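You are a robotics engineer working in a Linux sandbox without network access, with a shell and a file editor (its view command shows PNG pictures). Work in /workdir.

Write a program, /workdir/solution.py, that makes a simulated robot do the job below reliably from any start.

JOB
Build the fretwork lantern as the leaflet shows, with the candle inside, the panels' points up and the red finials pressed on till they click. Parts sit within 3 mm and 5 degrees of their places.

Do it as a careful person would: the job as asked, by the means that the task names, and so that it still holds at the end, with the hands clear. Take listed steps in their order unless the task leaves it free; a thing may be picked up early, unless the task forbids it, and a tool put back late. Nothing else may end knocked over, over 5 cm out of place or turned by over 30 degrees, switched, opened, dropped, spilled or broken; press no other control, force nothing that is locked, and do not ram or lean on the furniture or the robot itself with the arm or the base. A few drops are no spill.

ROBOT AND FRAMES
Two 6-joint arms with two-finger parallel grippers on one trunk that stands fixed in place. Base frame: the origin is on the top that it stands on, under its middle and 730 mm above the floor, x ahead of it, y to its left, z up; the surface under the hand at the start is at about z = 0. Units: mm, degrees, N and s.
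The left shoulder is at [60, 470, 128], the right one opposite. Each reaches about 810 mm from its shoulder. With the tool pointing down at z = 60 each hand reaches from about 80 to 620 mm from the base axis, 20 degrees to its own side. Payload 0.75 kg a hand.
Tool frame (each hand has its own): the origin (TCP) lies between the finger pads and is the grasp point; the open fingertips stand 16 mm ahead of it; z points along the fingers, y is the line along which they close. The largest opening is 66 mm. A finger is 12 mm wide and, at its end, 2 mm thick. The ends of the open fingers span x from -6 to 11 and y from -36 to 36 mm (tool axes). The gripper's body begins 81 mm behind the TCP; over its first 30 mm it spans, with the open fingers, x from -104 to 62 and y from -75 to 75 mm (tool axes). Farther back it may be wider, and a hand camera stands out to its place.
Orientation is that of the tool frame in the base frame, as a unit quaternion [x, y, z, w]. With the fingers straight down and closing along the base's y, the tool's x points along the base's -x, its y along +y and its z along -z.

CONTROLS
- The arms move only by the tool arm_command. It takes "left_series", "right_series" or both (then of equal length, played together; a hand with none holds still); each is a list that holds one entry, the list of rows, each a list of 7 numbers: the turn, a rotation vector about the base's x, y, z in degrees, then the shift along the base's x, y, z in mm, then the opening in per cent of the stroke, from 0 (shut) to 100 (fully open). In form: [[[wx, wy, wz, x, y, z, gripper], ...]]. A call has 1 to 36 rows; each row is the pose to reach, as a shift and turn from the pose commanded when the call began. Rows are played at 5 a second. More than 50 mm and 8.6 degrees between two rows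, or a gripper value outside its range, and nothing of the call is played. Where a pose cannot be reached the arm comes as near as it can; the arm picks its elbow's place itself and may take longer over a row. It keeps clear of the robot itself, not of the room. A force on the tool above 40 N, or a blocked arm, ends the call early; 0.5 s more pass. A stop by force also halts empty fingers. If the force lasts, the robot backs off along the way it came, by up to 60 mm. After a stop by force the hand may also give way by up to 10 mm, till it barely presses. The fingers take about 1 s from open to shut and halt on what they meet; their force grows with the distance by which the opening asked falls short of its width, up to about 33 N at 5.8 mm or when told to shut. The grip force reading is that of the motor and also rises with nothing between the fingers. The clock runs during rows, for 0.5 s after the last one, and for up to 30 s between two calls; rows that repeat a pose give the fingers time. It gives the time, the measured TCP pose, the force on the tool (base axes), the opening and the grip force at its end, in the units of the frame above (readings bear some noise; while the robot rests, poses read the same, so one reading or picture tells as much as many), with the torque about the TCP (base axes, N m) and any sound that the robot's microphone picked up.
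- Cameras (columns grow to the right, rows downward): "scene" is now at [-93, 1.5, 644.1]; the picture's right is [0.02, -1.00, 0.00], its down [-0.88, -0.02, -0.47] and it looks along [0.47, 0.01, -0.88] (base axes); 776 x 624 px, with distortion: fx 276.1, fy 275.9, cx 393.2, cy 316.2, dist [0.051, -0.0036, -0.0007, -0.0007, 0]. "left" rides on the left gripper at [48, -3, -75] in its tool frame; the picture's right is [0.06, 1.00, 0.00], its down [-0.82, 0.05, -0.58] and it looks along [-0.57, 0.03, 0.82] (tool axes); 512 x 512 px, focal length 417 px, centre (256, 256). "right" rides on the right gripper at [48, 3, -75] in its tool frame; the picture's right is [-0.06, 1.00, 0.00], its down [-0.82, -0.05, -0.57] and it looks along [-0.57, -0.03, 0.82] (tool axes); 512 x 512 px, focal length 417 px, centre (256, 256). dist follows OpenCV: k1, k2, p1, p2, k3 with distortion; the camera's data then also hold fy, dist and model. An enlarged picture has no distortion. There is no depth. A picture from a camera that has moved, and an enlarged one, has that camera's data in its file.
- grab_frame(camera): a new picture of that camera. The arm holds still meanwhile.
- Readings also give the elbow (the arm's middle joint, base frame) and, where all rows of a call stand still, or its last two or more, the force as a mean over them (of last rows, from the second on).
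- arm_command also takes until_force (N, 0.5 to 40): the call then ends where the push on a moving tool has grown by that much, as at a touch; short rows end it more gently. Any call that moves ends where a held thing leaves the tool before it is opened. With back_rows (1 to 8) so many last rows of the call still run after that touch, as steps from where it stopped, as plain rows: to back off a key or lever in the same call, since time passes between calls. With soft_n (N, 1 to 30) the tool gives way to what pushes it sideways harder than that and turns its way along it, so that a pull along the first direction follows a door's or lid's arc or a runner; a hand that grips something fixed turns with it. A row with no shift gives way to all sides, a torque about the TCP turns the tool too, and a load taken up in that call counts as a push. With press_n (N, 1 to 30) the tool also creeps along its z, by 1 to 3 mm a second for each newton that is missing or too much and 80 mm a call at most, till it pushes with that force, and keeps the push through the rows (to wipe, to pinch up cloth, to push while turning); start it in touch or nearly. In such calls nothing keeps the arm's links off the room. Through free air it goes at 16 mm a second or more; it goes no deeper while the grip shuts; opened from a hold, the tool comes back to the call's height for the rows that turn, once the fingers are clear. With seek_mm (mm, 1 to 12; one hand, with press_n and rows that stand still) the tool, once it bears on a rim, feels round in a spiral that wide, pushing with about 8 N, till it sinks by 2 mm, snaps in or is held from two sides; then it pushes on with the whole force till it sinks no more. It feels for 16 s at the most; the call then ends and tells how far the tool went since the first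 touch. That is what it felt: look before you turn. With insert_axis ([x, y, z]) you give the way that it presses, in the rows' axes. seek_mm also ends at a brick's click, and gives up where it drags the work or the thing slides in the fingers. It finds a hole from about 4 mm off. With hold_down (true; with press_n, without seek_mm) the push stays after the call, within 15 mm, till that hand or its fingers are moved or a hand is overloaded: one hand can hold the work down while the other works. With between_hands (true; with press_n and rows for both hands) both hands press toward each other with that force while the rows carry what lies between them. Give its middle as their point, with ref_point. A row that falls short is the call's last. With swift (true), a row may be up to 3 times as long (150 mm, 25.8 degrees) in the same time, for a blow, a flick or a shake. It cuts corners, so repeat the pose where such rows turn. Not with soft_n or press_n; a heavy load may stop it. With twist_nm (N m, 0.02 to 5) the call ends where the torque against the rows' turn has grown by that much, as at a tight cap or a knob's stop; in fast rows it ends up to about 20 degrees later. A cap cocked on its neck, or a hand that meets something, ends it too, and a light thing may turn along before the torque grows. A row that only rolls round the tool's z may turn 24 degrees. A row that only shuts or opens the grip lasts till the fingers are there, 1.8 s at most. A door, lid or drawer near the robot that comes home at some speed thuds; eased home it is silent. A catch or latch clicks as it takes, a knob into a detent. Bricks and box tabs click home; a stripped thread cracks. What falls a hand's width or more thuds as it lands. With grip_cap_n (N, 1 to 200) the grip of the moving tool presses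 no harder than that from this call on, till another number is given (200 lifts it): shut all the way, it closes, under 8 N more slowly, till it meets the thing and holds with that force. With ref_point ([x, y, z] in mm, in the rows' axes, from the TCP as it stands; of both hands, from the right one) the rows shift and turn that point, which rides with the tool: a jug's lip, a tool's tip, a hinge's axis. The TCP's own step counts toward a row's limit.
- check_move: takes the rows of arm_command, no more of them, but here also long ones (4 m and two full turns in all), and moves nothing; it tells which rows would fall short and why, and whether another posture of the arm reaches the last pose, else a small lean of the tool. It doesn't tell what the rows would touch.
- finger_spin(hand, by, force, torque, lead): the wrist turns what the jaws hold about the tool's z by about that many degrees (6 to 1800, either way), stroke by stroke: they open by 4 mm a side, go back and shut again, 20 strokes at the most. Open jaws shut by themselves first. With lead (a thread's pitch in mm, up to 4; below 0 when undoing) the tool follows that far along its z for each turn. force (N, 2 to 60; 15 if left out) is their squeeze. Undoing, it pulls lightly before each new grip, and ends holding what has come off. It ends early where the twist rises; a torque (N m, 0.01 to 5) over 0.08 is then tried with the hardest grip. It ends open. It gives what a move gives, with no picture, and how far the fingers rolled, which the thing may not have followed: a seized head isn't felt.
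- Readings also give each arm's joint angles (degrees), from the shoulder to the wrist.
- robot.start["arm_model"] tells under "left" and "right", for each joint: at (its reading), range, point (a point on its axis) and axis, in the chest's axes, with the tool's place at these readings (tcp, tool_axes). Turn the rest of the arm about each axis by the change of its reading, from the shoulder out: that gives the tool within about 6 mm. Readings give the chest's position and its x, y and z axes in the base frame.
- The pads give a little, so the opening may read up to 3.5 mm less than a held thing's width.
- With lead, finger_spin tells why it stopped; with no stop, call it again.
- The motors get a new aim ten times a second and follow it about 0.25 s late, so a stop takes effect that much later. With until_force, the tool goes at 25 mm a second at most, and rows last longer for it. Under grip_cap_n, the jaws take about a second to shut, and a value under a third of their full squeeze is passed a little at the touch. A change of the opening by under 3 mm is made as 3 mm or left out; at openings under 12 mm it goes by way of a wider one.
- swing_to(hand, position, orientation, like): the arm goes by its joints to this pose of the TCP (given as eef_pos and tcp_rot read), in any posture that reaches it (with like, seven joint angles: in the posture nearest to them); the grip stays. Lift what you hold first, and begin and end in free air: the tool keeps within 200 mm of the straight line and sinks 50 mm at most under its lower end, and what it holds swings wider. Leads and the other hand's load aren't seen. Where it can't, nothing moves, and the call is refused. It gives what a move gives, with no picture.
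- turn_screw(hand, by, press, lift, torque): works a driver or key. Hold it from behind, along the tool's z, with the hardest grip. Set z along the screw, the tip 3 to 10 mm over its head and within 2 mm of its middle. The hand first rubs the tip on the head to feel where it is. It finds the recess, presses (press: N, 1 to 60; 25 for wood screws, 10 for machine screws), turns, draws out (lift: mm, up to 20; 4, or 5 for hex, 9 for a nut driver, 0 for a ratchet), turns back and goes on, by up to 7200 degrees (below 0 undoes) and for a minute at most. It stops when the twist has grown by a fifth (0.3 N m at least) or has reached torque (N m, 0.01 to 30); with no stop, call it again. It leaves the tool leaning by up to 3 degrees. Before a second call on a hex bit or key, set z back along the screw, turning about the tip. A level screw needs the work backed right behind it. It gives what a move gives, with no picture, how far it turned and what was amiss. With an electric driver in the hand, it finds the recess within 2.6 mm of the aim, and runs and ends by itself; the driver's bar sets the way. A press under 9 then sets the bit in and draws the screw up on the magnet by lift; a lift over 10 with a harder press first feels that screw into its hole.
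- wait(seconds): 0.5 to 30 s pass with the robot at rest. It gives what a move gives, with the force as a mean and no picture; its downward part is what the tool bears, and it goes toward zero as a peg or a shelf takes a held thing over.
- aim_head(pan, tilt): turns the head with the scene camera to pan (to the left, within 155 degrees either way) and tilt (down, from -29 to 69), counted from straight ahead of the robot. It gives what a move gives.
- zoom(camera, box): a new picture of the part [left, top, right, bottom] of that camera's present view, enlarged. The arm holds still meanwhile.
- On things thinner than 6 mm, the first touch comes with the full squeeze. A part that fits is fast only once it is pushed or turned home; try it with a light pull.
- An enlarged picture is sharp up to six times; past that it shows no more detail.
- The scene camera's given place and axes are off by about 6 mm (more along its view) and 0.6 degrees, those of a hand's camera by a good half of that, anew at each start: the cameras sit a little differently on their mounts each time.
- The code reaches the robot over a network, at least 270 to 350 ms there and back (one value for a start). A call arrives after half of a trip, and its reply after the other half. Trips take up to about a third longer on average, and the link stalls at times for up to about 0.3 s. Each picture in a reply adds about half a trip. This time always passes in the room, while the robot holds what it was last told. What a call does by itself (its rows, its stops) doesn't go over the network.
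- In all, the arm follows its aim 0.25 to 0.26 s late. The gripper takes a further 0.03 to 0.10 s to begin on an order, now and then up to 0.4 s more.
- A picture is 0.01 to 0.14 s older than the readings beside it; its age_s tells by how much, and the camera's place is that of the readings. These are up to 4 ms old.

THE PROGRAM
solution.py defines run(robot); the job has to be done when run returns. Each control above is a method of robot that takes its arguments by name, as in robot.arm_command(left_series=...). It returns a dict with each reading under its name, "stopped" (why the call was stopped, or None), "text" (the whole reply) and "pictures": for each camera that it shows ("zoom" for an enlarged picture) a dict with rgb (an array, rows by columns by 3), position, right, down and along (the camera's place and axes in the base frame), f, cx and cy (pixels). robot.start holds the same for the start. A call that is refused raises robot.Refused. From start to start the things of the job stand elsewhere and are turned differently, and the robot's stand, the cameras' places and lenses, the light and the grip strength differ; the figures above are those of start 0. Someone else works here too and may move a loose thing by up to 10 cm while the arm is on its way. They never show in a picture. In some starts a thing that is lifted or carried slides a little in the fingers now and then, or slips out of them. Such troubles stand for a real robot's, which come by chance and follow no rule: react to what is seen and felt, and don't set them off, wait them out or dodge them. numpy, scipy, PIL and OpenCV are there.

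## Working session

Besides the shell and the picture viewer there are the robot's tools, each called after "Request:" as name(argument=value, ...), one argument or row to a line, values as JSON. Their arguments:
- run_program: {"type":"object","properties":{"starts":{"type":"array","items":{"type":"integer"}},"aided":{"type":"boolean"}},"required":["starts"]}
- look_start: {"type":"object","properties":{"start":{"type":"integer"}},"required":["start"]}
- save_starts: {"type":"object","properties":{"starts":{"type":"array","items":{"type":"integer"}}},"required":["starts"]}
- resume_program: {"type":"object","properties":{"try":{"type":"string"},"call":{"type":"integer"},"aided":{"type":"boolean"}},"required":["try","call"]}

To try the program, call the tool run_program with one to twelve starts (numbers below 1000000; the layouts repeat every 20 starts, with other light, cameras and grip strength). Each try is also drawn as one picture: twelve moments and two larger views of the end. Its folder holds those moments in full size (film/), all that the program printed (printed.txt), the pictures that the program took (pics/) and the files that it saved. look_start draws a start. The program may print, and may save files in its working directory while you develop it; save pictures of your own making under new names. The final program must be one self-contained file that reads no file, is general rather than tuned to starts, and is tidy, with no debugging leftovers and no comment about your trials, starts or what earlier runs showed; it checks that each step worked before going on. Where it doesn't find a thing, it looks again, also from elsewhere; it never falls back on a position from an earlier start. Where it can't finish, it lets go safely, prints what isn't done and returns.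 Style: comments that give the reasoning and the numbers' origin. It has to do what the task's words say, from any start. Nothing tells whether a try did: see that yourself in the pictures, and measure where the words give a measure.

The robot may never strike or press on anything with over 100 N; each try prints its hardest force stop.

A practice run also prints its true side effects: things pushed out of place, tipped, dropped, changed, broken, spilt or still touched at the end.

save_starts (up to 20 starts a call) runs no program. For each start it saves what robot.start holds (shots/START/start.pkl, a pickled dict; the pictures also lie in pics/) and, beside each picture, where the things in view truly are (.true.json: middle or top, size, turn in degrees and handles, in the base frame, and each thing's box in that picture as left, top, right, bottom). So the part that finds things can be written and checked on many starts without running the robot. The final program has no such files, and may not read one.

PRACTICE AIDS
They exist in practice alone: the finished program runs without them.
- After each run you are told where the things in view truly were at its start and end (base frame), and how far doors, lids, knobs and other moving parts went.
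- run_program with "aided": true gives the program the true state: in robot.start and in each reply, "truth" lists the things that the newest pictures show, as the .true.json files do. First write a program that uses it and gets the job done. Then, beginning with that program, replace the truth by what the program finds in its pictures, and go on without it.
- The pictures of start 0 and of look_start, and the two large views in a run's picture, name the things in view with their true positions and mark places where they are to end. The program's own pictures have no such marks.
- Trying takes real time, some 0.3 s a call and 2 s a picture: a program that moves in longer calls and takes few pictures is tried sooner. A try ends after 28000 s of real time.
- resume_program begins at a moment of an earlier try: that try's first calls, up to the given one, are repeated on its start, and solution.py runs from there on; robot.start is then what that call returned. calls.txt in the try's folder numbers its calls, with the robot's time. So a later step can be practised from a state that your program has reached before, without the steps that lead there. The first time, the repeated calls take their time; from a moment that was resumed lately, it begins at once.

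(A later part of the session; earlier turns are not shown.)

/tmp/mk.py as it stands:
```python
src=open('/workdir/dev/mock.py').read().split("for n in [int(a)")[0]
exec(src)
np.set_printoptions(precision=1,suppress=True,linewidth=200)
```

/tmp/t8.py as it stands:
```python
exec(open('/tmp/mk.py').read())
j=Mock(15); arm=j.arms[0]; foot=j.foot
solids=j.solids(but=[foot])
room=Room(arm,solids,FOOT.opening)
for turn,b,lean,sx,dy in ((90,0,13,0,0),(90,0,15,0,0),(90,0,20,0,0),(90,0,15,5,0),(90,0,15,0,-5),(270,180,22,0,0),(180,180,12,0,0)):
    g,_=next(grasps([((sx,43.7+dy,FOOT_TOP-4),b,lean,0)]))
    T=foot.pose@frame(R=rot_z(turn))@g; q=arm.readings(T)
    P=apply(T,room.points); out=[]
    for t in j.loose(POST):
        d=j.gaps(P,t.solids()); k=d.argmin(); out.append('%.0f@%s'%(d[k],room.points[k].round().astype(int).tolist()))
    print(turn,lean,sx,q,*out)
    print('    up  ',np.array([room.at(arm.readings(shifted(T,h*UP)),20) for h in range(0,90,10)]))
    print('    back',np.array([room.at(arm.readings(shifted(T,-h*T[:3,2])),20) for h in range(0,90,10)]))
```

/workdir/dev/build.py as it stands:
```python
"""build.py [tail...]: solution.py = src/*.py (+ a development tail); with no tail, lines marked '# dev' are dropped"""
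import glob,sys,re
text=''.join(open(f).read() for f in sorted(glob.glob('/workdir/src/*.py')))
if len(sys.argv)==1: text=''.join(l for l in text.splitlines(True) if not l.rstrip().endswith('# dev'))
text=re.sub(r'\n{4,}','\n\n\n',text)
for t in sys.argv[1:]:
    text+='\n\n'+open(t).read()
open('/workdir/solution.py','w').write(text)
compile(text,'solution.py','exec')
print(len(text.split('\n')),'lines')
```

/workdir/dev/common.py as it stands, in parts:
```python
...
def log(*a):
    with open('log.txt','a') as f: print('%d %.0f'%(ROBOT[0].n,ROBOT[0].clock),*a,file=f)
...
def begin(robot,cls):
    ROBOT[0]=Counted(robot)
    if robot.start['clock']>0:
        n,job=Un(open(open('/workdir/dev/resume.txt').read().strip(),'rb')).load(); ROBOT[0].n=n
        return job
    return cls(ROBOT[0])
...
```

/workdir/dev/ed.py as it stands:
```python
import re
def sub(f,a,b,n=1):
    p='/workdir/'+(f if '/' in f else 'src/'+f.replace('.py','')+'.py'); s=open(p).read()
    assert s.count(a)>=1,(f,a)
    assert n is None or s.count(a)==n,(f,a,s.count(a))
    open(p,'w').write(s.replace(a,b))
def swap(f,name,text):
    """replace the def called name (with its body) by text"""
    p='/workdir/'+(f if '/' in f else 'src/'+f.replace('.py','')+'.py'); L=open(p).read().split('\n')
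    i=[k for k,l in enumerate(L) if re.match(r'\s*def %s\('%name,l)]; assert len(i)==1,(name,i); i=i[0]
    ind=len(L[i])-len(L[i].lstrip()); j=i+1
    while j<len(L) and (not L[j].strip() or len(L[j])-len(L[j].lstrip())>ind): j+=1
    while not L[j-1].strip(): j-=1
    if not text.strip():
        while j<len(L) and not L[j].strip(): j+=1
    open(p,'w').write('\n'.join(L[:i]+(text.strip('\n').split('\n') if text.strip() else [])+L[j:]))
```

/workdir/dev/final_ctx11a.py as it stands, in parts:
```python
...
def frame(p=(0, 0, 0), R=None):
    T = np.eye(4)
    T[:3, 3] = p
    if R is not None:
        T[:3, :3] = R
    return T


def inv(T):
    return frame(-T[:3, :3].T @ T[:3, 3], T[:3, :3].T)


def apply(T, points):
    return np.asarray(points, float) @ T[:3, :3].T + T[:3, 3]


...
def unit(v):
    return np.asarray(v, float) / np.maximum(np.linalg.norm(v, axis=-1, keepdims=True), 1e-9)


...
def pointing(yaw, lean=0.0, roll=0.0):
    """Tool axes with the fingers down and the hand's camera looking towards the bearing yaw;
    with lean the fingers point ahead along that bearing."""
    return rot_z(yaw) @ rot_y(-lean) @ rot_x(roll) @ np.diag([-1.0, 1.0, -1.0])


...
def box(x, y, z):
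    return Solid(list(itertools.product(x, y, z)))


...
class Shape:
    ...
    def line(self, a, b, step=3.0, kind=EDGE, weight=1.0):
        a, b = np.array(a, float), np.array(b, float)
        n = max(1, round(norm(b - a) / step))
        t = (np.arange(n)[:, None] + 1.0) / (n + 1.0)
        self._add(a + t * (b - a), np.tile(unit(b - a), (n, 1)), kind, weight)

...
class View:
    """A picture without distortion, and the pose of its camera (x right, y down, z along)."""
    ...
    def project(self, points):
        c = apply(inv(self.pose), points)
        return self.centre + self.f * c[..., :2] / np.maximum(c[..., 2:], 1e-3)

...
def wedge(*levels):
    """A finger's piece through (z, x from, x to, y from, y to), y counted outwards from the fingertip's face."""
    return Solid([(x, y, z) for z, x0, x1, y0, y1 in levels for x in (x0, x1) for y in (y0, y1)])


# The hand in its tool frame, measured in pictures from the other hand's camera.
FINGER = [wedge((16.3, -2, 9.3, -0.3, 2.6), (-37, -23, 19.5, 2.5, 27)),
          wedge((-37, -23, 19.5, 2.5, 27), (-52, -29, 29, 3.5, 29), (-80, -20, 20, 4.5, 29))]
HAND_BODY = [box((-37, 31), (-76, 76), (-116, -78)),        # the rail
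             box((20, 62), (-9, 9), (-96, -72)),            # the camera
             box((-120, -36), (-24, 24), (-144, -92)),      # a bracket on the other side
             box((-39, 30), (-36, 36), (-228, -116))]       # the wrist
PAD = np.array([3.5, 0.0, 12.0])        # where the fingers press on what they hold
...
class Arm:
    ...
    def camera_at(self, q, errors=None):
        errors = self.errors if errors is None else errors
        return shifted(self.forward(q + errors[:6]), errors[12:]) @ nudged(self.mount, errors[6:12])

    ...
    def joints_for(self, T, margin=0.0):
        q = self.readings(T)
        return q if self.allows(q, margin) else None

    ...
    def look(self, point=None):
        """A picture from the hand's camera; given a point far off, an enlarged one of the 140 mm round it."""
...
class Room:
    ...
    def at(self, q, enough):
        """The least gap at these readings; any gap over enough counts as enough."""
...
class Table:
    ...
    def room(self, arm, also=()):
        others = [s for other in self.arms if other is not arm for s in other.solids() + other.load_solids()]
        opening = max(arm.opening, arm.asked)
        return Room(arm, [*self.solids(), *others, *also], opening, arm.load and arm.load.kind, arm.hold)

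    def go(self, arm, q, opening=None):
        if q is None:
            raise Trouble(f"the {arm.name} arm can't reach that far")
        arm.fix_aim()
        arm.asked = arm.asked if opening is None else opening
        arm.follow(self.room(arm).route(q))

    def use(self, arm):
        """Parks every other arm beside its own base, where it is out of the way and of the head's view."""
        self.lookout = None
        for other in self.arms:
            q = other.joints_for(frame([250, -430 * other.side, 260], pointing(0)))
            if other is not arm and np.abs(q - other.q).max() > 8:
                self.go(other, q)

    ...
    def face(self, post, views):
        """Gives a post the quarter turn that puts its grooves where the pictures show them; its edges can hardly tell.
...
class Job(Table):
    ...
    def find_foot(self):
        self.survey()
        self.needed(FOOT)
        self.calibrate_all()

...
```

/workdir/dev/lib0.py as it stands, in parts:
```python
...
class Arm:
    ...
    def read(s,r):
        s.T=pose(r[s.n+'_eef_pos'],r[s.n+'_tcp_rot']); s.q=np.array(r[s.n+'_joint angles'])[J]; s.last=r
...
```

```bash
cd /workdir; for d in runs/0[0-2]*; do echo -n "$(basename $d):$(wc -l < $d/calls.txt) "; done; echo; ls dev | tr '\n' ' '
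```

```text
027_start1:582 027_start3:523 027_start4:570 028_start10:573 028_start11:169 028_start12:628 028_start13:613 028_start2:139 028_start5:622 028_start6:630 028_start7:546 028_start8:591 028_start9:580 029_start6:569 
__pycache__ build.py cal0.pkl common.py cp.py crop.py ed.py entries.py final_ctx11a.py hands.pkl held.pkl kin.py layouts.py lg lib0.py lint.py load.py mock.py mockall mont.py own.pkl plot.py posts.pkl resume.txt src_ctx10 src_ctx11a src_ctx8 src_ctx9 stats.py sum.py t_body.py t_det.py t_fine.py t_foot.py t_head.py t_inj.py t_jam.py t_measure.py t_one.py t_ov.py t_plan.py t_post.py t_reach.py t_refind.py t_rest.py t_run.py t_self.py t_tiles.py t_waist.py 
```

```bash
cd /workdir; cat > dev/t_hand.py <<'EOF'
def run(robot):
    job=begin(robot,Job); job.find_foot(); L,R=job.arms; out=[]
    job.use(L)
    for yaw in (0,-45,-90):
        job.go(L,L.joints_for(frame([290,130,170],pointing(yaw))),54.)
        point=apply(L.tool,[0,0,-90])
        if yaw==0:
            best=None; room=job.room(R)
            for lean in range(40,80,3):
              for b in range(70,111,5):
                for d in (330,380):
                    Rm=pointing(b,lean); sight=unit([0,-0.25,1.])*d
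                    q=R.joints_for(frame(point-Rm@apply(R.mount,sight),Rm),3)
                    if q is not None and room.at(q,50)>=50:
                        e=unit(R.camera_at(q)[:3,3]-point); s=-e[1]
                        if best is None or s>best[0]: best=(s,q)
            log(best); job.go(R,best[1])
        v=R.look(point); out.append((v.rgb,v.pose,v.f,v.centre,L.tool,L.opening))
    pickle.dump(out,open('hand.pkl','wb')); job.use(None)
EOF
python3 dev/build.py dev/common.py dev/t_hand.py
```

```text
2460 lines
```

Request:
run_program(
  starts=[100],
)

```text
start 100: the program ran to its end; ended at 163 s after 53 calls; force stops 0; side effects: none; picture: runs/052_start100/film.png
truly, at the start (base frame, mm): lantern foot middle [220.0, 24.0, 11.0], turned 168.0 degrees; grooved post middle [173.0, 336.0, 75.0], turned 0.0 degrees; fretwork panel middle [303.0, 322.0, 56.0], turned 0.0 degrees; grooved post middle [173.0, 282.0, 75.0], turned 90.0 degrees; fretwork panel middle [303.0, 268.0, 56.0], turned 0.0 degrees; grooved post middle [173.0, 228.0, 75.0], turned -90.0 degrees; fretwork panel middle [303.0, 218.0, 56.0], turned 0.0 degrees; grooved post middle [173.0, 174.0, 75.0], turned 0.0 degrees; fretwork panel middle [303.0, 168.0, 56.0], turned 0.0 degrees; brass candle cup middle [429.0, -285.0, 7.0], turned 40.0 degrees; votive candle middle [160.0, -102.0, 20.0], turned -34.0 degrees; lantern roof middle [348.0, -155.0, 17.0], turned -90.0 degrees; brass cowl middle [39.0, -316.0, 20.0], turned -137.0 degrees; wooden finial middle [341.0, -352.0, 12.0], turned -132.0 degrees; wooden finial middle [384.0, 98.0, 12.0], turned -40.0 degrees; wooden finial middle [362.0, 46.0, 12.0], turned -123.0 degrees
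truly, at the end (base frame, mm): lantern foot middle [220.0, 24.0, 11.0], turned 168.0 degrees; grooved post middle [173.0, 336.0, 75.0], turned 0.0 degrees; fretwork panel middle [303.0, 322.0, 56.0], turned 0.0 degrees; grooved post middle [173.0, 282.0, 75.0], turned 90.0 degrees; fretwork panel middle [303.0, 268.0, 56.0], turned 0.0 degrees; grooved post middle [173.0, 228.0, 75.0], turned -90.0 degrees; fretwork panel middle [303.0, 218.0, 56.0], turned 0.0 degrees; grooved post middle [173.0, 174.0, 75.0], turned 0.0 degrees; fretwork panel middle [303.0, 168.0, 56.0], turned 0.0 degrees; brass candle cup middle [429.0, -285.0, 7.0], turned 40.0 degrees; votive candle middle [160.0, -102.0, 20.0], turned -34.0 degrees; lantern roof middle [348.0, -155.0, 17.0], turned -90.0 degrees; brass cowl middle [39.0, -316.0, 20.0], turned -137.0 degrees; wooden finial middle [341.0, -352.0, 12.0], turned -132.0 degrees; wooden finial middle [384.0, 98.0, 12.0], turned -40.0 degrees; wooden finial middle [362.0, 46.0, 12.0], turned -123.0 degrees
```

```bash
cd /workdir; cat > /tmp/t9.py <<'EOF'
exec(open('/workdir/dev/load.py').read())
import pickle
tiles=[]
for rgb,pose,f,c,tool,op in pickle.load(open('/workdir/runs/052_start100/hand.pkl','rb')):
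    v=View(dict(rgb=rgb,right=pose[:3,0],down=pose[:3,1],along=pose[:3,2],position=pose[:3,3],f=f,cx=c[0]+.5,cy=c[1]+.5))
    im=cv2.resize((255*(rgb/255.)**0.6).astype(np.uint8),(660,660),interpolation=cv2.INTER_CUBIC); k=660/rgb.shape[0]
    for s,col in zip(HAND_BODY,[(255,0,0),(255,255,0),(0,255,255),(0,255,0),(255,0,255),(255,128,0)]):
        u=(v.project(apply(tool,s.corners))+.5)*k
        for i,j in itertools.combinations(range(len(u)),2):
            if (np.abs(s.corners[i]-s.corners[j])>1e-6).sum()==1: cv2.line(im,tuple(u[i].astype(int).tolist()),tuple(u[j].astype(int).tolist()),col,1,cv2.LINE_AA)
    print(apply(inv(tool),v.eye).round())
    tiles.append(im)
cv2.imwrite('/tmp/m.png',np.hstack(tiles)[...,::-1])
EOF
python3 /tmp/t9.py
```

```text
[   4. -326.  -85.]
[-223. -237.  -72.]
[-327.   -7.  -81.]
```

View /tmp/m.png

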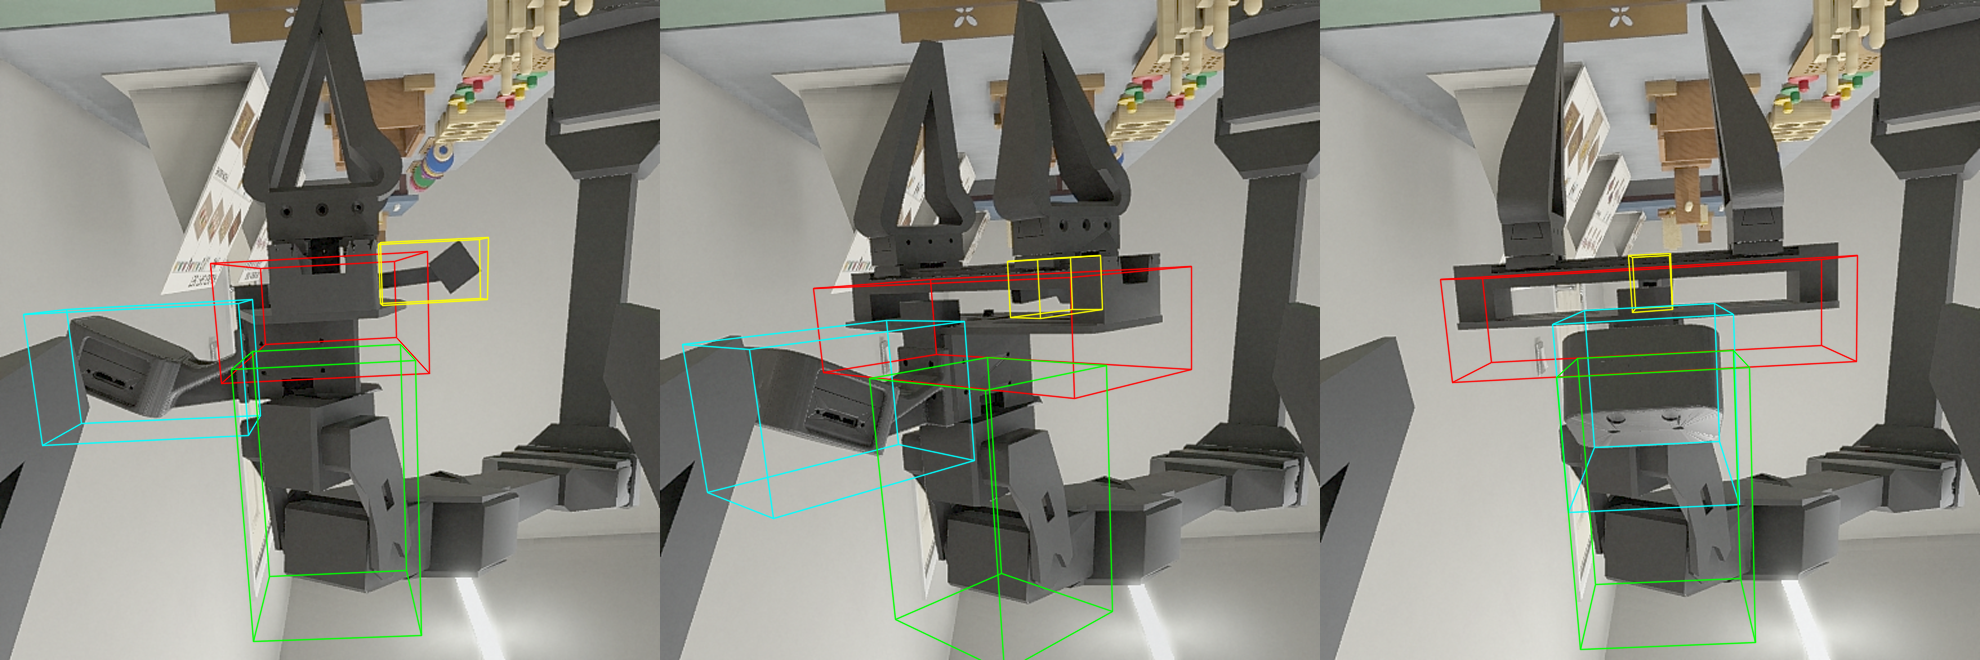

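```bash
cd /workdir; cat > /tmp/e.py <<'EOF'
exec(open('/workdir/dev/ed.py').read())
sub('e_arm','''HAND_BODY = [box((-37, 31), (-76, 76), (-116, -78)),        # the rail
             box((20, 62), (-9, 9), (-96, -72)),            # the camera
             box((-120, -36), (-24, 24), (-144, -92)),      # a bracket on the other side
''','''HAND_BODY = [box((-20, 20), (-76, 76), (-99, -74)),         # the rail
             box((-39, 20), (-28, 28), (-116, -84)),        # its motor
             wedge((-72, 52, 53, -9, 9), (-85, 20, 62, -9, 9), (-95, 20, 50, -9, 9)),       # the camera
             box((-120, -36), (-24, 24), (-144, -92)),      # a bracket on the other side
''')
sub('e_arm','''    """A finger's piece through (z, x from, x to, y from, y to), y counted outwards from the fingertip's face."""''','''    """A body through the cross-sections (z, x from, x to, y from, y to)."""''')
sub('e_arm','''# The hand in its tool frame, measured in pictures from the other hand's camera.
''','''# The hand in its tool frame, measured in pictures from the other hand's camera. A finger's y counts from its face.
''')
EOF
python3 /tmp/e.py; python3 /tmp/t8.py | head -12; grep -h calibrated runs/051_*/log.txt | sed 's/.*\] \[\([0-9, ]*\)\] \[/[/' | awk '{print $1,$2}' | tr -d '[' | awk '{printf "%s ",$1}'; grep -h "calibrated" runs/040_start15/log.txt | cut -c1-330
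```

```text
90 13 0 [ 74.6 -10.4 143.2  17.6  43.5 -79.8] 44@[62, -9, -85] 11@[62, 9, -85] 13@[29, 56, -52] 5@[20, 76, -74]
    up   [-1.  -1.  -1.   2.8  8.5  8.5 10.8 17.2 20. ]
    back [-1.   0.4  1.   1.2  2.   0.7  6.6  7.9 11.8]
90 15 0 [ 72.8 -10.7 143.8  20.7  43.3 -83.8] 42@[62, -9, -85] 8@[62, 9, -85] 10@[18, 55, -99] 6@[20, 76, -74]
    up   [ 0.4  0.7  0.7  1.7  6.6  6.8  9.6 15.9 19.5]
    back [ 0.4  0.3 -1.7 -1.6 -0.2 -1.6  3.6  3.7  7.3]
90 20 0 [ 68.4 -10.8 145.3  28.6  43.3 -94.2] 33@[30, -25, -140] 3@[62, 9, -85] 3@[18, 55, -99] 4@[9, 76, -74]
    up   [-2.8 -2.8 -2.8 -2.8  2.3  3.   6.1 12.6 16.6]
    back [-2.8 -5.5 -8.2 -9.1 -7.1 -7.8 -3.4 -4.5 -2.2]
90 15 5 [ 74.  -10.3 143.5  20.6  43.  -82.6] 45@[62, -9, -85] 12@[62, 9, -85] 14@[18, 55, -99] 5@[20, 76, -83]
    up   [-1.3 -1.3 -0.3  1.7  9.4 10.7 10.9 19.6 20. ]
    back [-1.3 -0.8  0.8  0.2  2.6  1.4  7.5  8.6 11. ]
-0.54 -0.48 0.07 0.06 1.36 1.36 0.34 0.37 -0.26 -0.23 0.25 0.28 -0.9 -0.89 -0.33 -0.53 -0.82 -0.75 0.23 0.24 0.11 -0.06 -1.1 -1.25 grep: runs/040_start15/log.txt: No such file or directory
```

```bash
cd /workdir && ls && ls src dev && diff -r src dev/src_ctx11a; wc -l src/*.py
```

```text
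dev
pics
runs
shots
solution.py
src
start0
dev:
__pycache__
build.py
cal0.pkl
common.py
cp.py
crop.py
ed.py
entries.py
final_ctx11a.py
hands.pkl
held.pkl
kin.py
layouts.py
lg
lib0.py
lint.py
load.py
mock.py
mockall
mont.py
own.pkl
plot.py
posts.pkl
resume.txt
src_ctx10
src_ctx11a
src_ctx8
src_ctx9
stats.py
sum.py
t_body.py
t_det.py
t_fine.py
t_foot.py
t_hand.py
t_head.py
t_inj.py
t_jam.py
t_measure.py
t_one.py
t_ov.py
t_plan.py
t_post.py
t_reach.py
t_refind.py
t_rest.py
t_run.py
t_self.py
t_tiles.py
t_waist.py

src:
a_geom.py
b_shape.py
c_parts.py
d_fit.py
e_arm.py
f_calib.py
g_survey.py
h_plan.py
i_cell.py
j_job.py
diff -r src/e_arm.py dev/src_ctx11a/e_arm.py
16c16
<     """A body through the cross-sections (z, x from, x to, y from, y to)."""
---
>     """A finger's piece through (z, x from, x to, y from, y to), y counted outwards from the fingertip's face."""
20c20
< # The hand in its tool frame, measured in pictures from the other hand's camera. A finger's y counts from its face.
---
> # The hand in its tool frame, measured in pictures from the other hand's camera.
23,25c23,24
< HAND_BODY = [box((-20, 20), (-76, 76), (-99, -74)),         # the rail
<              box((-39, 20), (-28, 28), (-116, -84)),        # its motor
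<              wedge((-72, 52, 53, -9, 9), (-85, 20, 62, -9, 9), (-95, 20, 50, -9, 9)),       # the camera
---
> HAND_BODY = [box((-37, 31), (-76, 76), (-116, -78)),        # the rail
>              box((20, 62), (-9, 9), (-96, -72)),            # the camera
   126 src/a_geom.py
   149 src/b_shape.py
   210 src/c_parts.py
   184 src/d_fit.py
   287 src/e_arm.py
    89 src/f_calib.py
   172 src/g_survey.py
   219 src/h_plan.py
   385 src/i_cell.py
   551 src/j_job.py
  2372 total
```

```bash
cd /workdir && cp dev/final_ctx11a.py solution.py && cat src/c_parts.py src/h_plan.py
```

```text
# ----------------------------------------------------------------------------
# The kit's parts, measured in close-up pictures. Each part's origin is the middle of the
# face that it stands on; a post's is the middle of its shoulder, above the tenon.
# ----------------------------------------------------------------------------
PITCH = 46.0            # from the lantern's axis to a post's, along each side
FOOT_TOP = 22.0
RECESS_RADIUS, RECESS_DEPTH = 23.45, 4.8
TENON, POST_BODY, PIN = 16.0, 105.0, 21.0
PANEL_HALF, PANEL_HEIGHT = 40.5, 104.0
ROOF_THICK, ROOF_HOLE = 10.0, 26.4
FINIAL_HEIGHT = 24.0
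CORNERS = square(PITCH)


def make_foot():
    s = Shape()
    s.outline(square(63.55), FOOT_TOP - 0.45, step=6, weight=0.5)
    s.outline(square(63.7), 0.45, step=8, weight=0.3)
    for corner in CORNERS:
        s.outline(square(6.05, corner)[::-1], FOOT_TOP, step=2, kind=Shape.RIM)
    s.circle(RECESS_RADIUS, FOOT_TOP, step=4, weight=0.7)
    s.add_solid(box((-63.5, 63.5), (-63.5, 63.5), (0.5, FOOT_TOP - 0.5)))
    return s


def make_post():
    """The grooves, 5 mm wide and deep, are in the faces towards -x and -y."""
    s = Shape()
    h, w, floor = 9.88, 2.5, -5.0       # the rounded corners show 0.1 mm inside the 20 mm square
    section = [(h, h), (-h, h), (-h, w), (floor, w), (floor, -w), (-h, -w), (-h, -h),
               (-w, -h), (-w, floor), (w, floor), (w, -h), (h, -h)]
    for z in (0.2, POST_BODY - 0.2):
        s.outline(section, z, step=1.5)
    for x, y in section:
        if max(abs(x), abs(y)) == h:
            s.line((x, y, 0), (x, y, POST_BODY), step=5)
    s.outline(square(6), -TENON, step=2)
    for x, y in square(6):
        s.line((x, y, -TENON), (x, y, 0))
    s.lathe([(3.5, POST_BODY - 1), (3.5, POST_BODY + PIN - 2), (2.0, POST_BODY + PIN)], creases=[2], step=1.5)
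    for x, y in (((floor, h), (floor, h)), ((-h, h), (w, h)), ((w, h), (-h, h)), ((-h, -w), (-h, -w))):
        s.add_solid(box(x, y, (0.2, POST_BODY - 0.2)))
    s.add_solid(box((-6, 6), (-6, 6), (-TENON, 0.2)))
    return s


def make_panel():
    s = Shape()
    rim = [(PANEL_HALF * i, 2 * j) for i, j in square(1)]
    for z in (0, PANEL_HEIGHT):
        for a, b in zip(rim, rim[1:] + rim[:1]):        # seen from above, only the short edges tell where it ends
            s.line((*a, z), (*b, z), step=3 if a[1] == b[1] else 0.5)
    for x, y in rim:
        s.line((x, y, 0), (x, y, PANEL_HEIGHT), step=4)
    s.add_solid(box((-PANEL_HALF, PANEL_HALF), (-2, 2), (0, PANEL_HEIGHT)))
    return s


def make_roof():
    s = Shape()
    s.outline(square(61.65), ROOF_THICK - 0.45, step=6, weight=0.5)
    s.outline(square(61.65), 0.45, step=8, weight=0.3)
    for corner in CORNERS:
        s.circle(4.05, ROOF_THICK, corner, step=1.5, kind=Shape.RIM)
    s.circle(ROOF_HOLE, ROOF_THICK, step=4)
    s.add_solid(box((-61.6, 61.6), (-61.6, 61.6), (0.5, ROOF_THICK - 0.5)))
    return s


def make_cup():
    s = Shape()
    s.lathe([(22.0, 0), (22.85, 1), (22.85, 14)], creases=[0, 2])
    s.circle(20.8, 14, step=2)
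    return s


def make_candle():
    s = Shape()
    s.lathe([(17.4, 0), (18.85, 2), (18.85, 34.2), (16.5, 38)], creases=[0, 3])
    return s


def make_finial():
    """Its glossy underside mirrors what it stands on."""
    s = Shape()
    s.lathe([(8.7, 0), (8.7, 3), (10.5, 4.7), (11, 6.8), (11, 16.3), (9.6, 20.8), (5.3, FINIAL_HEIGHT)],
            creases=[0], step=1.0, faint=(4.7, 6.8))
    return s


def make_cowl():
    s = Shape()
    s.lathe([(24.7, 0), (25.8, 2), (25.8, 7)], creases=[0], step=3)
    s.lathe([(30.95, 7), (30.95, 9), (24.3, 15.7), (16.9, 19.3), (7.5, 22)], creases=[1], step=3)
    s.lathe([(7.5, 20), (7.5, 36), (4, 39)], creases=[1, 2], step=1.5)
    return s


class Rest:
    """A way for a part to stand or lie: its pose, the yaws worth trying, how far off its height and its tilt may be,
    and the piece of rack round it, if any."""

    def __init__(self, R, z, yaws, height=0.8, tilt=1.0, rack=None):
        self.pose, self.yaws, self.rack = frame([0, 0, z], R), list(yaws), rack
        turn = 0.5 * (self.yaws[1] - self.yaws[0]) if len(self.yaws) > 1 else 0.1
        self.sigma = [4.0, 4.0, height, tilt, tilt, turn]


class Kind:
    """What is known of one sort of part.

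    tone is its colour against the table's: the logarithms of red to green, of blue to green, and of red.
    core are points spread through its body. rests begin with the one that the kit is laid out in.
    turns are the turns about its axis that leave it the same.
    holds are the ways to take it, and it is width wide between the fingers; waist is the height at which
    it can be pinched from any side.
    seats are its places in the foot's frame. Its tips come to them first, entry before it is home,
    and the fingers let go of it proud above them.
    """

    def __init__(self, name, shape, tone, core, rests, turns, holds, width, seats, entry,
                 tips=((0, 0, 0),), proud=0.0, waist=None):
        self.name, self.shape, self.tone, self.core = name, shape, np.float32(tone), np.array(core)
        self.rests, self.turns, self.holds, self.width, self.waist = rests, list(turns), holds, width, waist
        self.seats, self.entry, self.tips, self.proud = seats, entry, np.array(tips, float), proud
        self.count, self.round = len(seats), len(self.turns) > 4
        self.opening = width + 14.0         # the fingers pass 7 mm from it on either side
        self.cloud = np.vstack([solid.surface(7.0) for solid, _ in shape.solids])
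        self.radius = lengths(self.cloud[:, :2]).max()
        self.standing = next((rest for rest in rests if np.allclose(rest.pose, frame())), None)
        # A part that has fallen may also lean on something.
        if self.round:
            self.leanings = [Rest(T[:3, :3], T[2, 3] + 2, range(0, 360, 45), 4.0, 12.0)
                             for T in map(self.tipped, range(30, 180, 30))]
        else:
            self.leanings = [Rest(rest.pose[:3, :3], rest.pose[2, 3] + 8, rest.yaws, 8.0, 8.0)
                             for rest in rests if not rest.rack]

    def tipped(self, tilt):
        """The part's pose on the table, tipped over by so many degrees."""
        return frame(-(self.cloud @ rot_y(tilt)[2]).min() * UP, rot_y(tilt))

    def rights_itself(self, tilt):
        """Whether the part falls back on its base when it is let go of at this tilt, with 3 mm to spare."""
        points, middle = self.cloud @ rot_y(tilt).T, rot_y(tilt) @ self.core.mean(axis=0)
        return tilt == 0 or points[points[:, 2].argmin(), 0] > middle[0] + 3


FLAT, ON_SIDE, ON_HEAD = np.eye(3), rot_y(90), rot_y(180)
QUARTERS, TWELFTHS, ALL_ROUND = range(0, 360, 90), range(0, 360, 30), range(0, 360, 15)
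LEANS = (0, 10, -10, 20, -20, 30, -30, 38, -38, 45, -45, 51, 56)    # beyond these the hand meets the table
EAVES = FOOT_TOP + POST_BODY
PLATE = np.vstack([ring(34, 0, n=8), [(*c, 0) for c in square(55) + [(56, 0), (0, 56), (-56, 0), (0, -56)]]])


def four(*place):
    return [frame(R=rot_z(a)) @ frame(place) for a in QUARTERS]


def reaching(point, bearings=(0,), leans=LEANS, price=0.0):
    """Holds in which the fingertips reach to a point of the part, with the hand's camera at these bearings.
    They reach as far down as they can, since a part may slide in the fingers."""
    return [(point, bearing, lean, price + (lean / 22) ** 2) for lean in leans for bearing in bearings]


# The foot and the roof are wider than the fingers open, so they are pinched between their edge and their hole.
FOOT = Kind("foot", make_foot(), (0.46, -0.28, 0.3), PLATE + 20 * UP,
            rests=[Rest(FLAT, 0, range(0, 90, 10), height=2.5)], turns=QUARTERS,
            holds=reaching((0, (64 + RECESS_RADIUS) / 2, FOOT_TOP - 4.0), (0, 180), LEANS[:7]),
            width=64 - RECESS_RADIUS, seats=[frame()], entry=0.0)
CUP = Kind("cup", make_cup(), (0.42, -0.76, 0.1), np.vstack([ring(17, 7, n=8), ring(7, 4, n=4)]),
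           rests=[Rest(FLAT, 0, [0]), Rest(ON_SIDE, 23, TWELFTHS), Rest(ON_HEAD, 14, [0])], turns=ALL_ROUND,
           holds=reaching((0, 0, 6.0)), width=46.0, waist=7.0,
           seats=[frame([0, 0, FOOT_TOP - RECESS_DEPTH])], entry=RECESS_DEPTH, proud=1.5)
CANDLE = Kind("candle", make_candle(), (0.58, -0.6, 0.6), np.vstack([ring(13, z, n=6) for z in (6, 32)]),
              rests=[Rest(FLAT, 0, [0]), Rest(ON_SIDE, 19, TWELFTHS), Rest(ON_HEAD, 39, [0], 2.0, 4.0)],
              turns=ALL_ROUND, holds=reaching((0, 0, 17.0)), width=38.0, waist=19.0,
              seats=[frame([0, 0, FOOT_TOP - RECESS_DEPTH + 3])], entry=11.0)
POST = Kind("post", make_post(), (0.23, -0.17, 0.38),
            [(x, y, z) for z in (5, 35, 70, 100) for x, y in square(6.5)] + [(0, 0, 115)],
            rests=[Rest(FLAT, 20, TWELFTHS, rack=box((-27, 27), (-27, 27), (-20, -0.5)))]
            + [Rest(ON_SIDE @ rot_z(a), 10, range(0, 360, 15)) for a in QUARTERS]
            + [Rest(FLAT, TENON, TWELFTHS)],
            turns=[0], holds=reaching((0, 0, 76.0), QUARTERS), width=20.0, waist=70.0,
            seats=four(PITCH, PITCH, FOOT_TOP), entry=TENON, tips=[(0, 0, -TENON)])
# A panel stands in its rack with the point of its fretwork up. Its holds are those that fit between two posts.
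PANEL = Kind("panel", make_panel(), (0.4, -0.29, -0.4), [(x, 0, z) for x in (-35, 0, 35) for z in (25, 50, 75, 99)],
             rests=[Rest(FLAT, 4, range(0, 180, 12), 1.5, 2.0, rack=box((-51, 51), (-28, 28), (-4, 16))),
                    Rest(rot_x(90), 2, range(0, 360, 12))], turns=(0, 180),
             holds=reaching((-15, 0, 72.0), leans=(0, -10, -20)) + reaching((-15, 0, 60.0), leans=[-10], price=0.1)
             + reaching((-15, 0, 82.0), leans=(-20, -30, -38), price=0.5)
             + reaching((-4, 0, 72.0), leans=[10], price=0.5),
             width=4.0, seats=four(0, PITCH, FOOT_TOP), entry=POST_BODY, tips=[(-PANEL_HALF, 0, 0), (PANEL_HALF, 0, 0)])
ROOF = Kind("roof", make_roof(), (0.46, -0.28, 0.3), PLATE + 8 * UP,
            rests=[Rest(FLAT, 12, range(0, 90, 10), 3.0, 2.0, rack=box((-50, 50), (-50, 50), (-12, -7))),
                   Rest(FLAT, 0, range(0, 90, 10), 4.0, 4.0)], turns=QUARTERS,
            holds=[hold for z, price in ((-3.0, 0), (1.5, 2))
                   for hold in reaching((0, (62 + ROOF_HOLE) / 2, z), (0, 180), LEANS[:7], price)],
            width=62 - ROOF_HOLE, seats=[frame([0, 0, EAVES])], entry=PIN, tips=[(*c, 0) for c in CORNERS])
FINIAL = Kind("finial", make_finial(), (1.2, 0.17, 0.35), np.vstack([ring(6, z, n=4) for z in (6, 17)]),
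              rests=[Rest(FLAT, 0, [0]), Rest(ON_SIDE, 11, TWELFTHS), Rest(ON_HEAD, 24, [0])], turns=ALL_ROUND,
              holds=reaching((0, 0, 2.5)), width=22.0, waist=11.0,
              seats=four(PITCH, PITCH, EAVES + ROOF_THICK), entry=PIN - ROOF_THICK, proud=1.8)
COWL = Kind("cowl", make_cowl(), (0.35, -0.62, 0.1), np.vstack([ring(24, 10, n=8), ring(13, 17, n=4), [(0, 0, 30)]]),
            rests=[Rest(FLAT, 0, [0]), Rest(rot_y(131), 29.5, TWELFTHS, 1.5, 3.0)],      # upset, on knob and rim
            turns=ALL_ROUND, holds=reaching((0, 0, 22.0)), width=15.0, waist=32.0,
            seats=[frame([0, 0, EAVES + ROOF_THICK - 7])], entry=7.0)
KIT = (FOOT, CUP, CANDLE, POST, PANEL, ROOF, FINIAL, COWL)      # in the leaflet's order


# ----------------------------------------------------------------------------
# Planning: which arm takes a part and how, and by what way it gets there.
# ----------------------------------------------------------------------------
class Thing:
    """A part of the kit. Once built in, it moves with the foot: seat is its pose in the foot's frame,
    and place is what that should be. home is where it was last taken from.
    It is done once it has been seen in its place, or has clicked there.
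    tried are the arms and grasps with which it has been gone for where it is.
    Unless it is sure, it may rest otherwise than it seems to."""

    def __init__(self, kind, pose, rest, sure=True):
        self.kind, self.pose, self.rest, self.sure = kind, pose, rest, sure
        self.seat = self.place = self.home = None
        self.done, self.tried = False, []

    def solids(self):
        return self.kind.shape.placed(self.pose)

    @property
    def tumbled(self):
        return tilt_of(self.pose) > 10


BACK_OFF = 45.0         # the hand looks at a part from this far back, and leaves it that way
SWEEP = np.array([8.0, 9.0, 7.5, 3.5, 4.5, 2.0])        # mm that the hand sweeps for a degree of each joint, at most
FINGER_POINTS = np.vstack([piece.surface(step) for piece, step in zip(FINGER, (4.0, 8.0))])
BODY_POINTS = np.vstack([piece.surface(11.0) for piece in HAND_BODY])
# The head's mast, which leans back, and the arms' own bases with their plates.
STAND = [(Solid(np.vstack([ring(46, 0), ring(34, 60), ring(25, 450, (-110, 0))])), frame())] + [
    (Solid(np.vstack([ring(r, z) for r, z in profile])), frame([60, y, 0]))
    for y in (470, -470) for profile in (((118, 0), (118, 14)), ((80, 0), (80, 80), (60, 170)))]


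class Room:
    """Tells how much room an arm has, with its fingers at some opening and maybe a part in them."""

    def __init__(self, arm, solids, opening, load=None, hold=None):
        self.arm = arm
        self.planes = [np.c_[s.planes[:, :3] @ T[:3, :3].T, s.planes[:, 3] - s.planes[:, :3] @ T[:3, :3].T @ T[:3, 3]]
                       for s, T in solids]
        corners = [apply(T, s.corners) for s, T in solids]
        self.low, self.high = np.array([c.min(axis=0) for c in corners]), np.array([c.max(axis=0) for c in corners])
        finger = FINGER_POINTS + (0, opening / 2, 0)
        self.points = np.vstack([finger, finger * (1, -1, 1), BODY_POINTS])
        # The fingertips are known best; farther up the hand, up to 6 mm are kept in reserve.
        self.reserve = np.clip((10 - self.points[:, 2]) / 15, 0, 6)
        if load is not None:
            self.points = np.vstack([self.points, apply(hold, load.cloud)])
            self.reserve = np.r_[self.reserve, np.zeros(len(load.cloud))]
        self.reserve = np.r_[self.reserve, np.full(8, 45.0)]        # the forearm's half thickness

    def at(self, q, enough):
        """The least gap at these readings; any gap over enough counts as enough."""
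        elbow, wrist, tool = self.arm.links(q + self.arm.errors[:6])
        points = np.vstack([apply(tool, self.points), np.linspace(wrist, 0.6 * elbow + 0.4 * wrist, 8)])
        points += self.arm.errors[12:]
        gap = min(enough, (points[:, 2] - self.reserve).min())
        low, high = points - (self.reserve + enough)[:, None], points + (self.reserve + enough)[:, None]
        for k in np.flatnonzero(((self.low < high.max(axis=0)) & (self.high > low.min(axis=0))).all(axis=1)):
            near = ((low < self.high[k]) & (high > self.low[k])).all(axis=1)
            if near.any():
                planes = self.planes[k]
                gap = min(gap, ((points[near] @ planes[:, :3].T + planes[:, 3]).max(axis=1) - self.reserve[near]).min())
        return gap

    def along(self, T, way, margin):
        """The least gap, up to 8 mm, as the tool moves from T by way; below zero where that takes a joint
        within margin of its limit."""
        path = self.arm.readings(np.array([shifted(T, way * t) for t in np.linspace(1, 0, 2 + int(norm(way) / 12))]))
        return min(self.at(q, 8.0) for q in path) if self.arm.allows(path, margin).all() else -99.0

    def way_out(self, q, margin, give):
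        """Joint angles from q to where the arm has margin to spare: straight up, or else back along the fingers,
        as nearly as the joints allow. A tight gap may shrink by give on the way."""
        T, least = self.arm.tool_at(q), min(self.at(q, margin), 3.0) - give
        for way in (UP, -T[:3, 2], unit(UP + unit(self.arm.shoulder - T[:3, 3]))):
            path = [q]
            for far in range(10, 300, 10):
                gap = self.at(path[-1], margin)
                if gap >= margin:
                    return path
                path.append(np.clip(self.arm.readings(shifted(T, far * way)), Arm.LOW - 1, Arm.HIGH + 1))
                if gap < least or not np.abs(path[-1] - path[-2]).max() < 7:        # too long for a row, or too far
                    break
        return None

    def is_clear(self, a, b, margin):
        steps = int(np.abs(b - a) @ SWEEP / max(margin, 12)) + 2
        order = sorted(np.linspace(0, 1, steps + 1)[1:-1], key=lambda t: abs(t - 0.5) * 7 % 1)
        return all(self.at(a + (b - a) * t, margin) >= 0.9 * margin for t in order)

    def vias(self, a, b, margin):
        """Postures to pass on the way from a to b: the shortest way through a web of random ones."""
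        if self.is_clear(a, b, margin):
            return [a, b]
        drawn = a + (b - a) * RANDOM.uniform(-0.1, 1.1, (120, 1)).clip(0, 1)
        drawn += RANDOM.normal(size=(120, 6)) * (9, 10, 12, 0, 10, 0)
        drawn[:, 1] -= RANDOM.uniform(0, 18, 120)       # the shoulder lifts the hand over things
        drawn = np.clip(drawn, Arm.LOW + 1, Arm.HIGH - 1)
        nodes = np.array([a, b] + [q for q in drawn if self.at(q, margin + 5) >= margin + 5])
        cost = lengths((nodes[:, None] - nodes[None]) * SWEEP) + 60.0
        checked = set()
        for _ in range(250):
            distance, before = dijkstra(cost, indices=1, return_predecessors=True)
            if not np.isfinite(distance[0]):
                break
            way = [0]
            while way[-1] != 1:
                way.append(before[way[-1]])
            for i, j in zip(way, way[1:]):
                if (i, j) not in checked and not self.is_clear(nodes[i], nodes[j], margin):
                    cost[i, j] = cost[j, i] = np.inf
                    break
                checked.add((i, j))
            else:
                return list(nodes[way])
        return None

    def route(self, q):
        """Rows of joint angles from where the arm is to q: up, across and down, with as much room as can be had."""
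        for margin, give in ((24.0, 1.0), (14.0, 1.0), (7.0, 1.0), (7.0, 6.0)):
            up, down = self.way_out(self.arm.q, margin, give), self.way_out(q, margin, 1.0)
            vias = self.vias(up[-1], down[-1], margin) if up and down else None
            if vias:
                across = [row for a, b in zip(vias, vias[1:]) for row in self.arm.between(a, b, pace=1.4 * margin + 2)]
                return up[1:] + across + down[-2::-1]
        raise Trouble(f"the {self.arm.name} arm has no free way there")


def strain(arm, poses, rise, margin=2.0):
    """A price on tool poses near the joints' limits, where the arm is stretched or clumsy, at the pose itself
    and rise above it. Poses with the palm within 190 mm of the arm's own base are often refused."""
    prices = []
    for T in (poses, shifted(poses, rise * UP)):
        q = arm.readings(T)
        waist, _, elbow, roll, bend, spin = np.moveaxis(q, -1, 0)
        palm = lengths(T[..., :3, 3] - 80 * T[..., :3, 2] - (arm.shoulder - 28 * UP))
        # Each term is how far a comfortable value is passed, over what costs one.
        over = [(waist - 68) / 5.5, (48 - elbow) / 13, (abs(roll) - 80) / 24.5, (30 - bend) / 12, (bend - 112) / 11,
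                (abs(spin) - 140) / 17.5, (195 - palm) / 12]
        price = (np.maximum(over, 0) ** 2).sum(axis=0)
        possible = arm.allows(q, margin) & (T[..., 2, 2] < -0.45)       # flatter fingers bring the hand to the table
        prices.append(np.where(possible, price + (roll / 150) ** 2 + (spin / 250) ** 2, np.inf))
    return np.maximum(*prices)


def grasps(holds):
    """The tool's poses in a part's frame, each with its price.
    A leaning fingertip is raised so that its corner goes no lower."""
    for point, bearing, lean, price in holds:
        R, a = pointing(bearing, lean), np.radians(lean)
        yield frame(np.add(point, (4.0 * abs(np.cos(a)) + 5.5 * abs(np.sin(a))) * UP) - R @ PAD, R), price


def steep_holds(kind):
    """Further holds, from the side and from below, for a part that has tumbled: all in which the fingers miss it."""
    finger = FINGER_POINTS + (0, kind.width / 2 + 1.5, 0)
    both = np.vstack([finger, finger * (1, -1, 1)])
    holds = [((0, 0, kind.waist - 5.5), bearing, lean, 0.0) for bearing in sorted({hold[1] for hold in kind.holds})
             for lean in range(-165, 181, 15) if kind.waist and not -60 < lean < 60]
    return [hold for hold, (grasp, _) in zip(holds, grasps(holds))
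            if all(solid.distance(apply(inv(T) @ grasp, both)).min() > 0 for solid, T in kind.shape.solids)]


def turned(kind, poses):
    """For each pose, all those in which the part looks the same."""
    return np.array(poses)[:, None] @ np.array([frame(R=rot_z(a)) for a in kind.turns])


def handling(arms, kind, poses, rise, margin=2.0):
    """The price of having a part at each of these poses, for every arm and grasp, whatever stands round it.
    The prices at both ends of a move add up to the move's."""
    poses = turned(kind, poses)
    return np.array([strain(arm, poses @ grasp, rise, margin).min(axis=1) + price / 2
                     for arm in arms for grasp, price in grasps(kind.holds)]).T


def best_station(room, kind, poses, grasp, rise, limit=np.inf, held=False):
    """Of a part's poses, the one at which this grasp comes cheapest, and its price. The hand must be free there,
    and to move along its fingers and straight up by rise; coming near to what is under its tips costs nothing.
    A plan keeps some margin, which may be used up once the part is held: a fingertip may then touch down first."""
    poses = turned(kind, poses).reshape(-1, 4, 4)
    least, margin = (-3.0, 0.0) if held else (0.3, 2.0)
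    prices, best = strain(room.arm, poses @ grasp, rise, margin), (limit, None)
    for k in np.argsort(prices):
        if prices[k] >= best[0]:
            break
        gap = room.at(room.arm.readings(poses[k] @ grasp), 8.0)
        if gap > least:
            T = shifted(poses[k] @ grasp, 5 * UP)
            gap = min(room.along(T, -BACK_OFF * T[:3, 2], margin / 2), room.along(T, (rise - 5) * UP, margin / 2))
        if gap > least and prices[k] + (8.0 - gap) / 3 < best[0]:
            best = (prices[k] + (8.0 - gap) / 3, poses[k])
    return best


class Plan:
    """Which arm takes a thing, which turn of it is counted from, the tool's pose in that frame, and where it goes."""

    def __init__(self, thing, arm, turn, grasp, goal, cost):
        self.thing, self.arm, self.turn, self.grasp, self.goal, self.cost = thing, arm, turn, grasp, goal, cost


def make_plan(arms, solids, thing, lift, goals, rise, holds=None):
    """The cheapest way to take a thing, lift it, and lower it from rise to one of goals; None if there is none."""
    kind, best = thing.kind, Plan(thing, None, None, None, None, 99.0)
    rooms = [Room(arm, solids, kind.opening) for arm in arms]
    # A camera's error may put a thing a few millimetres into the table.
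    start = shifted(thing.pose, max(-apply(thing.pose, kind.cloud)[:, 2].min(), 0) * UP)
    for (grasp, price), room in itertools.product(grasps(holds or kind.holds), rooms):
        price += 2.0 * sum(arm is room.arm and np.allclose(grasp, other) for arm, other in thing.tried)
        here, source = best_station(room, kind, [start], grasp, lift, best.cost - price)
        if source is not None:
            there, goal = best_station(room, kind, goals, grasp, rise, best.cost - price - here)
            if goal is not None:
                best = Plan(thing, room.arm, inv(start) @ source, grasp, goal, price + here + there)
    return best if best.arm else None
```

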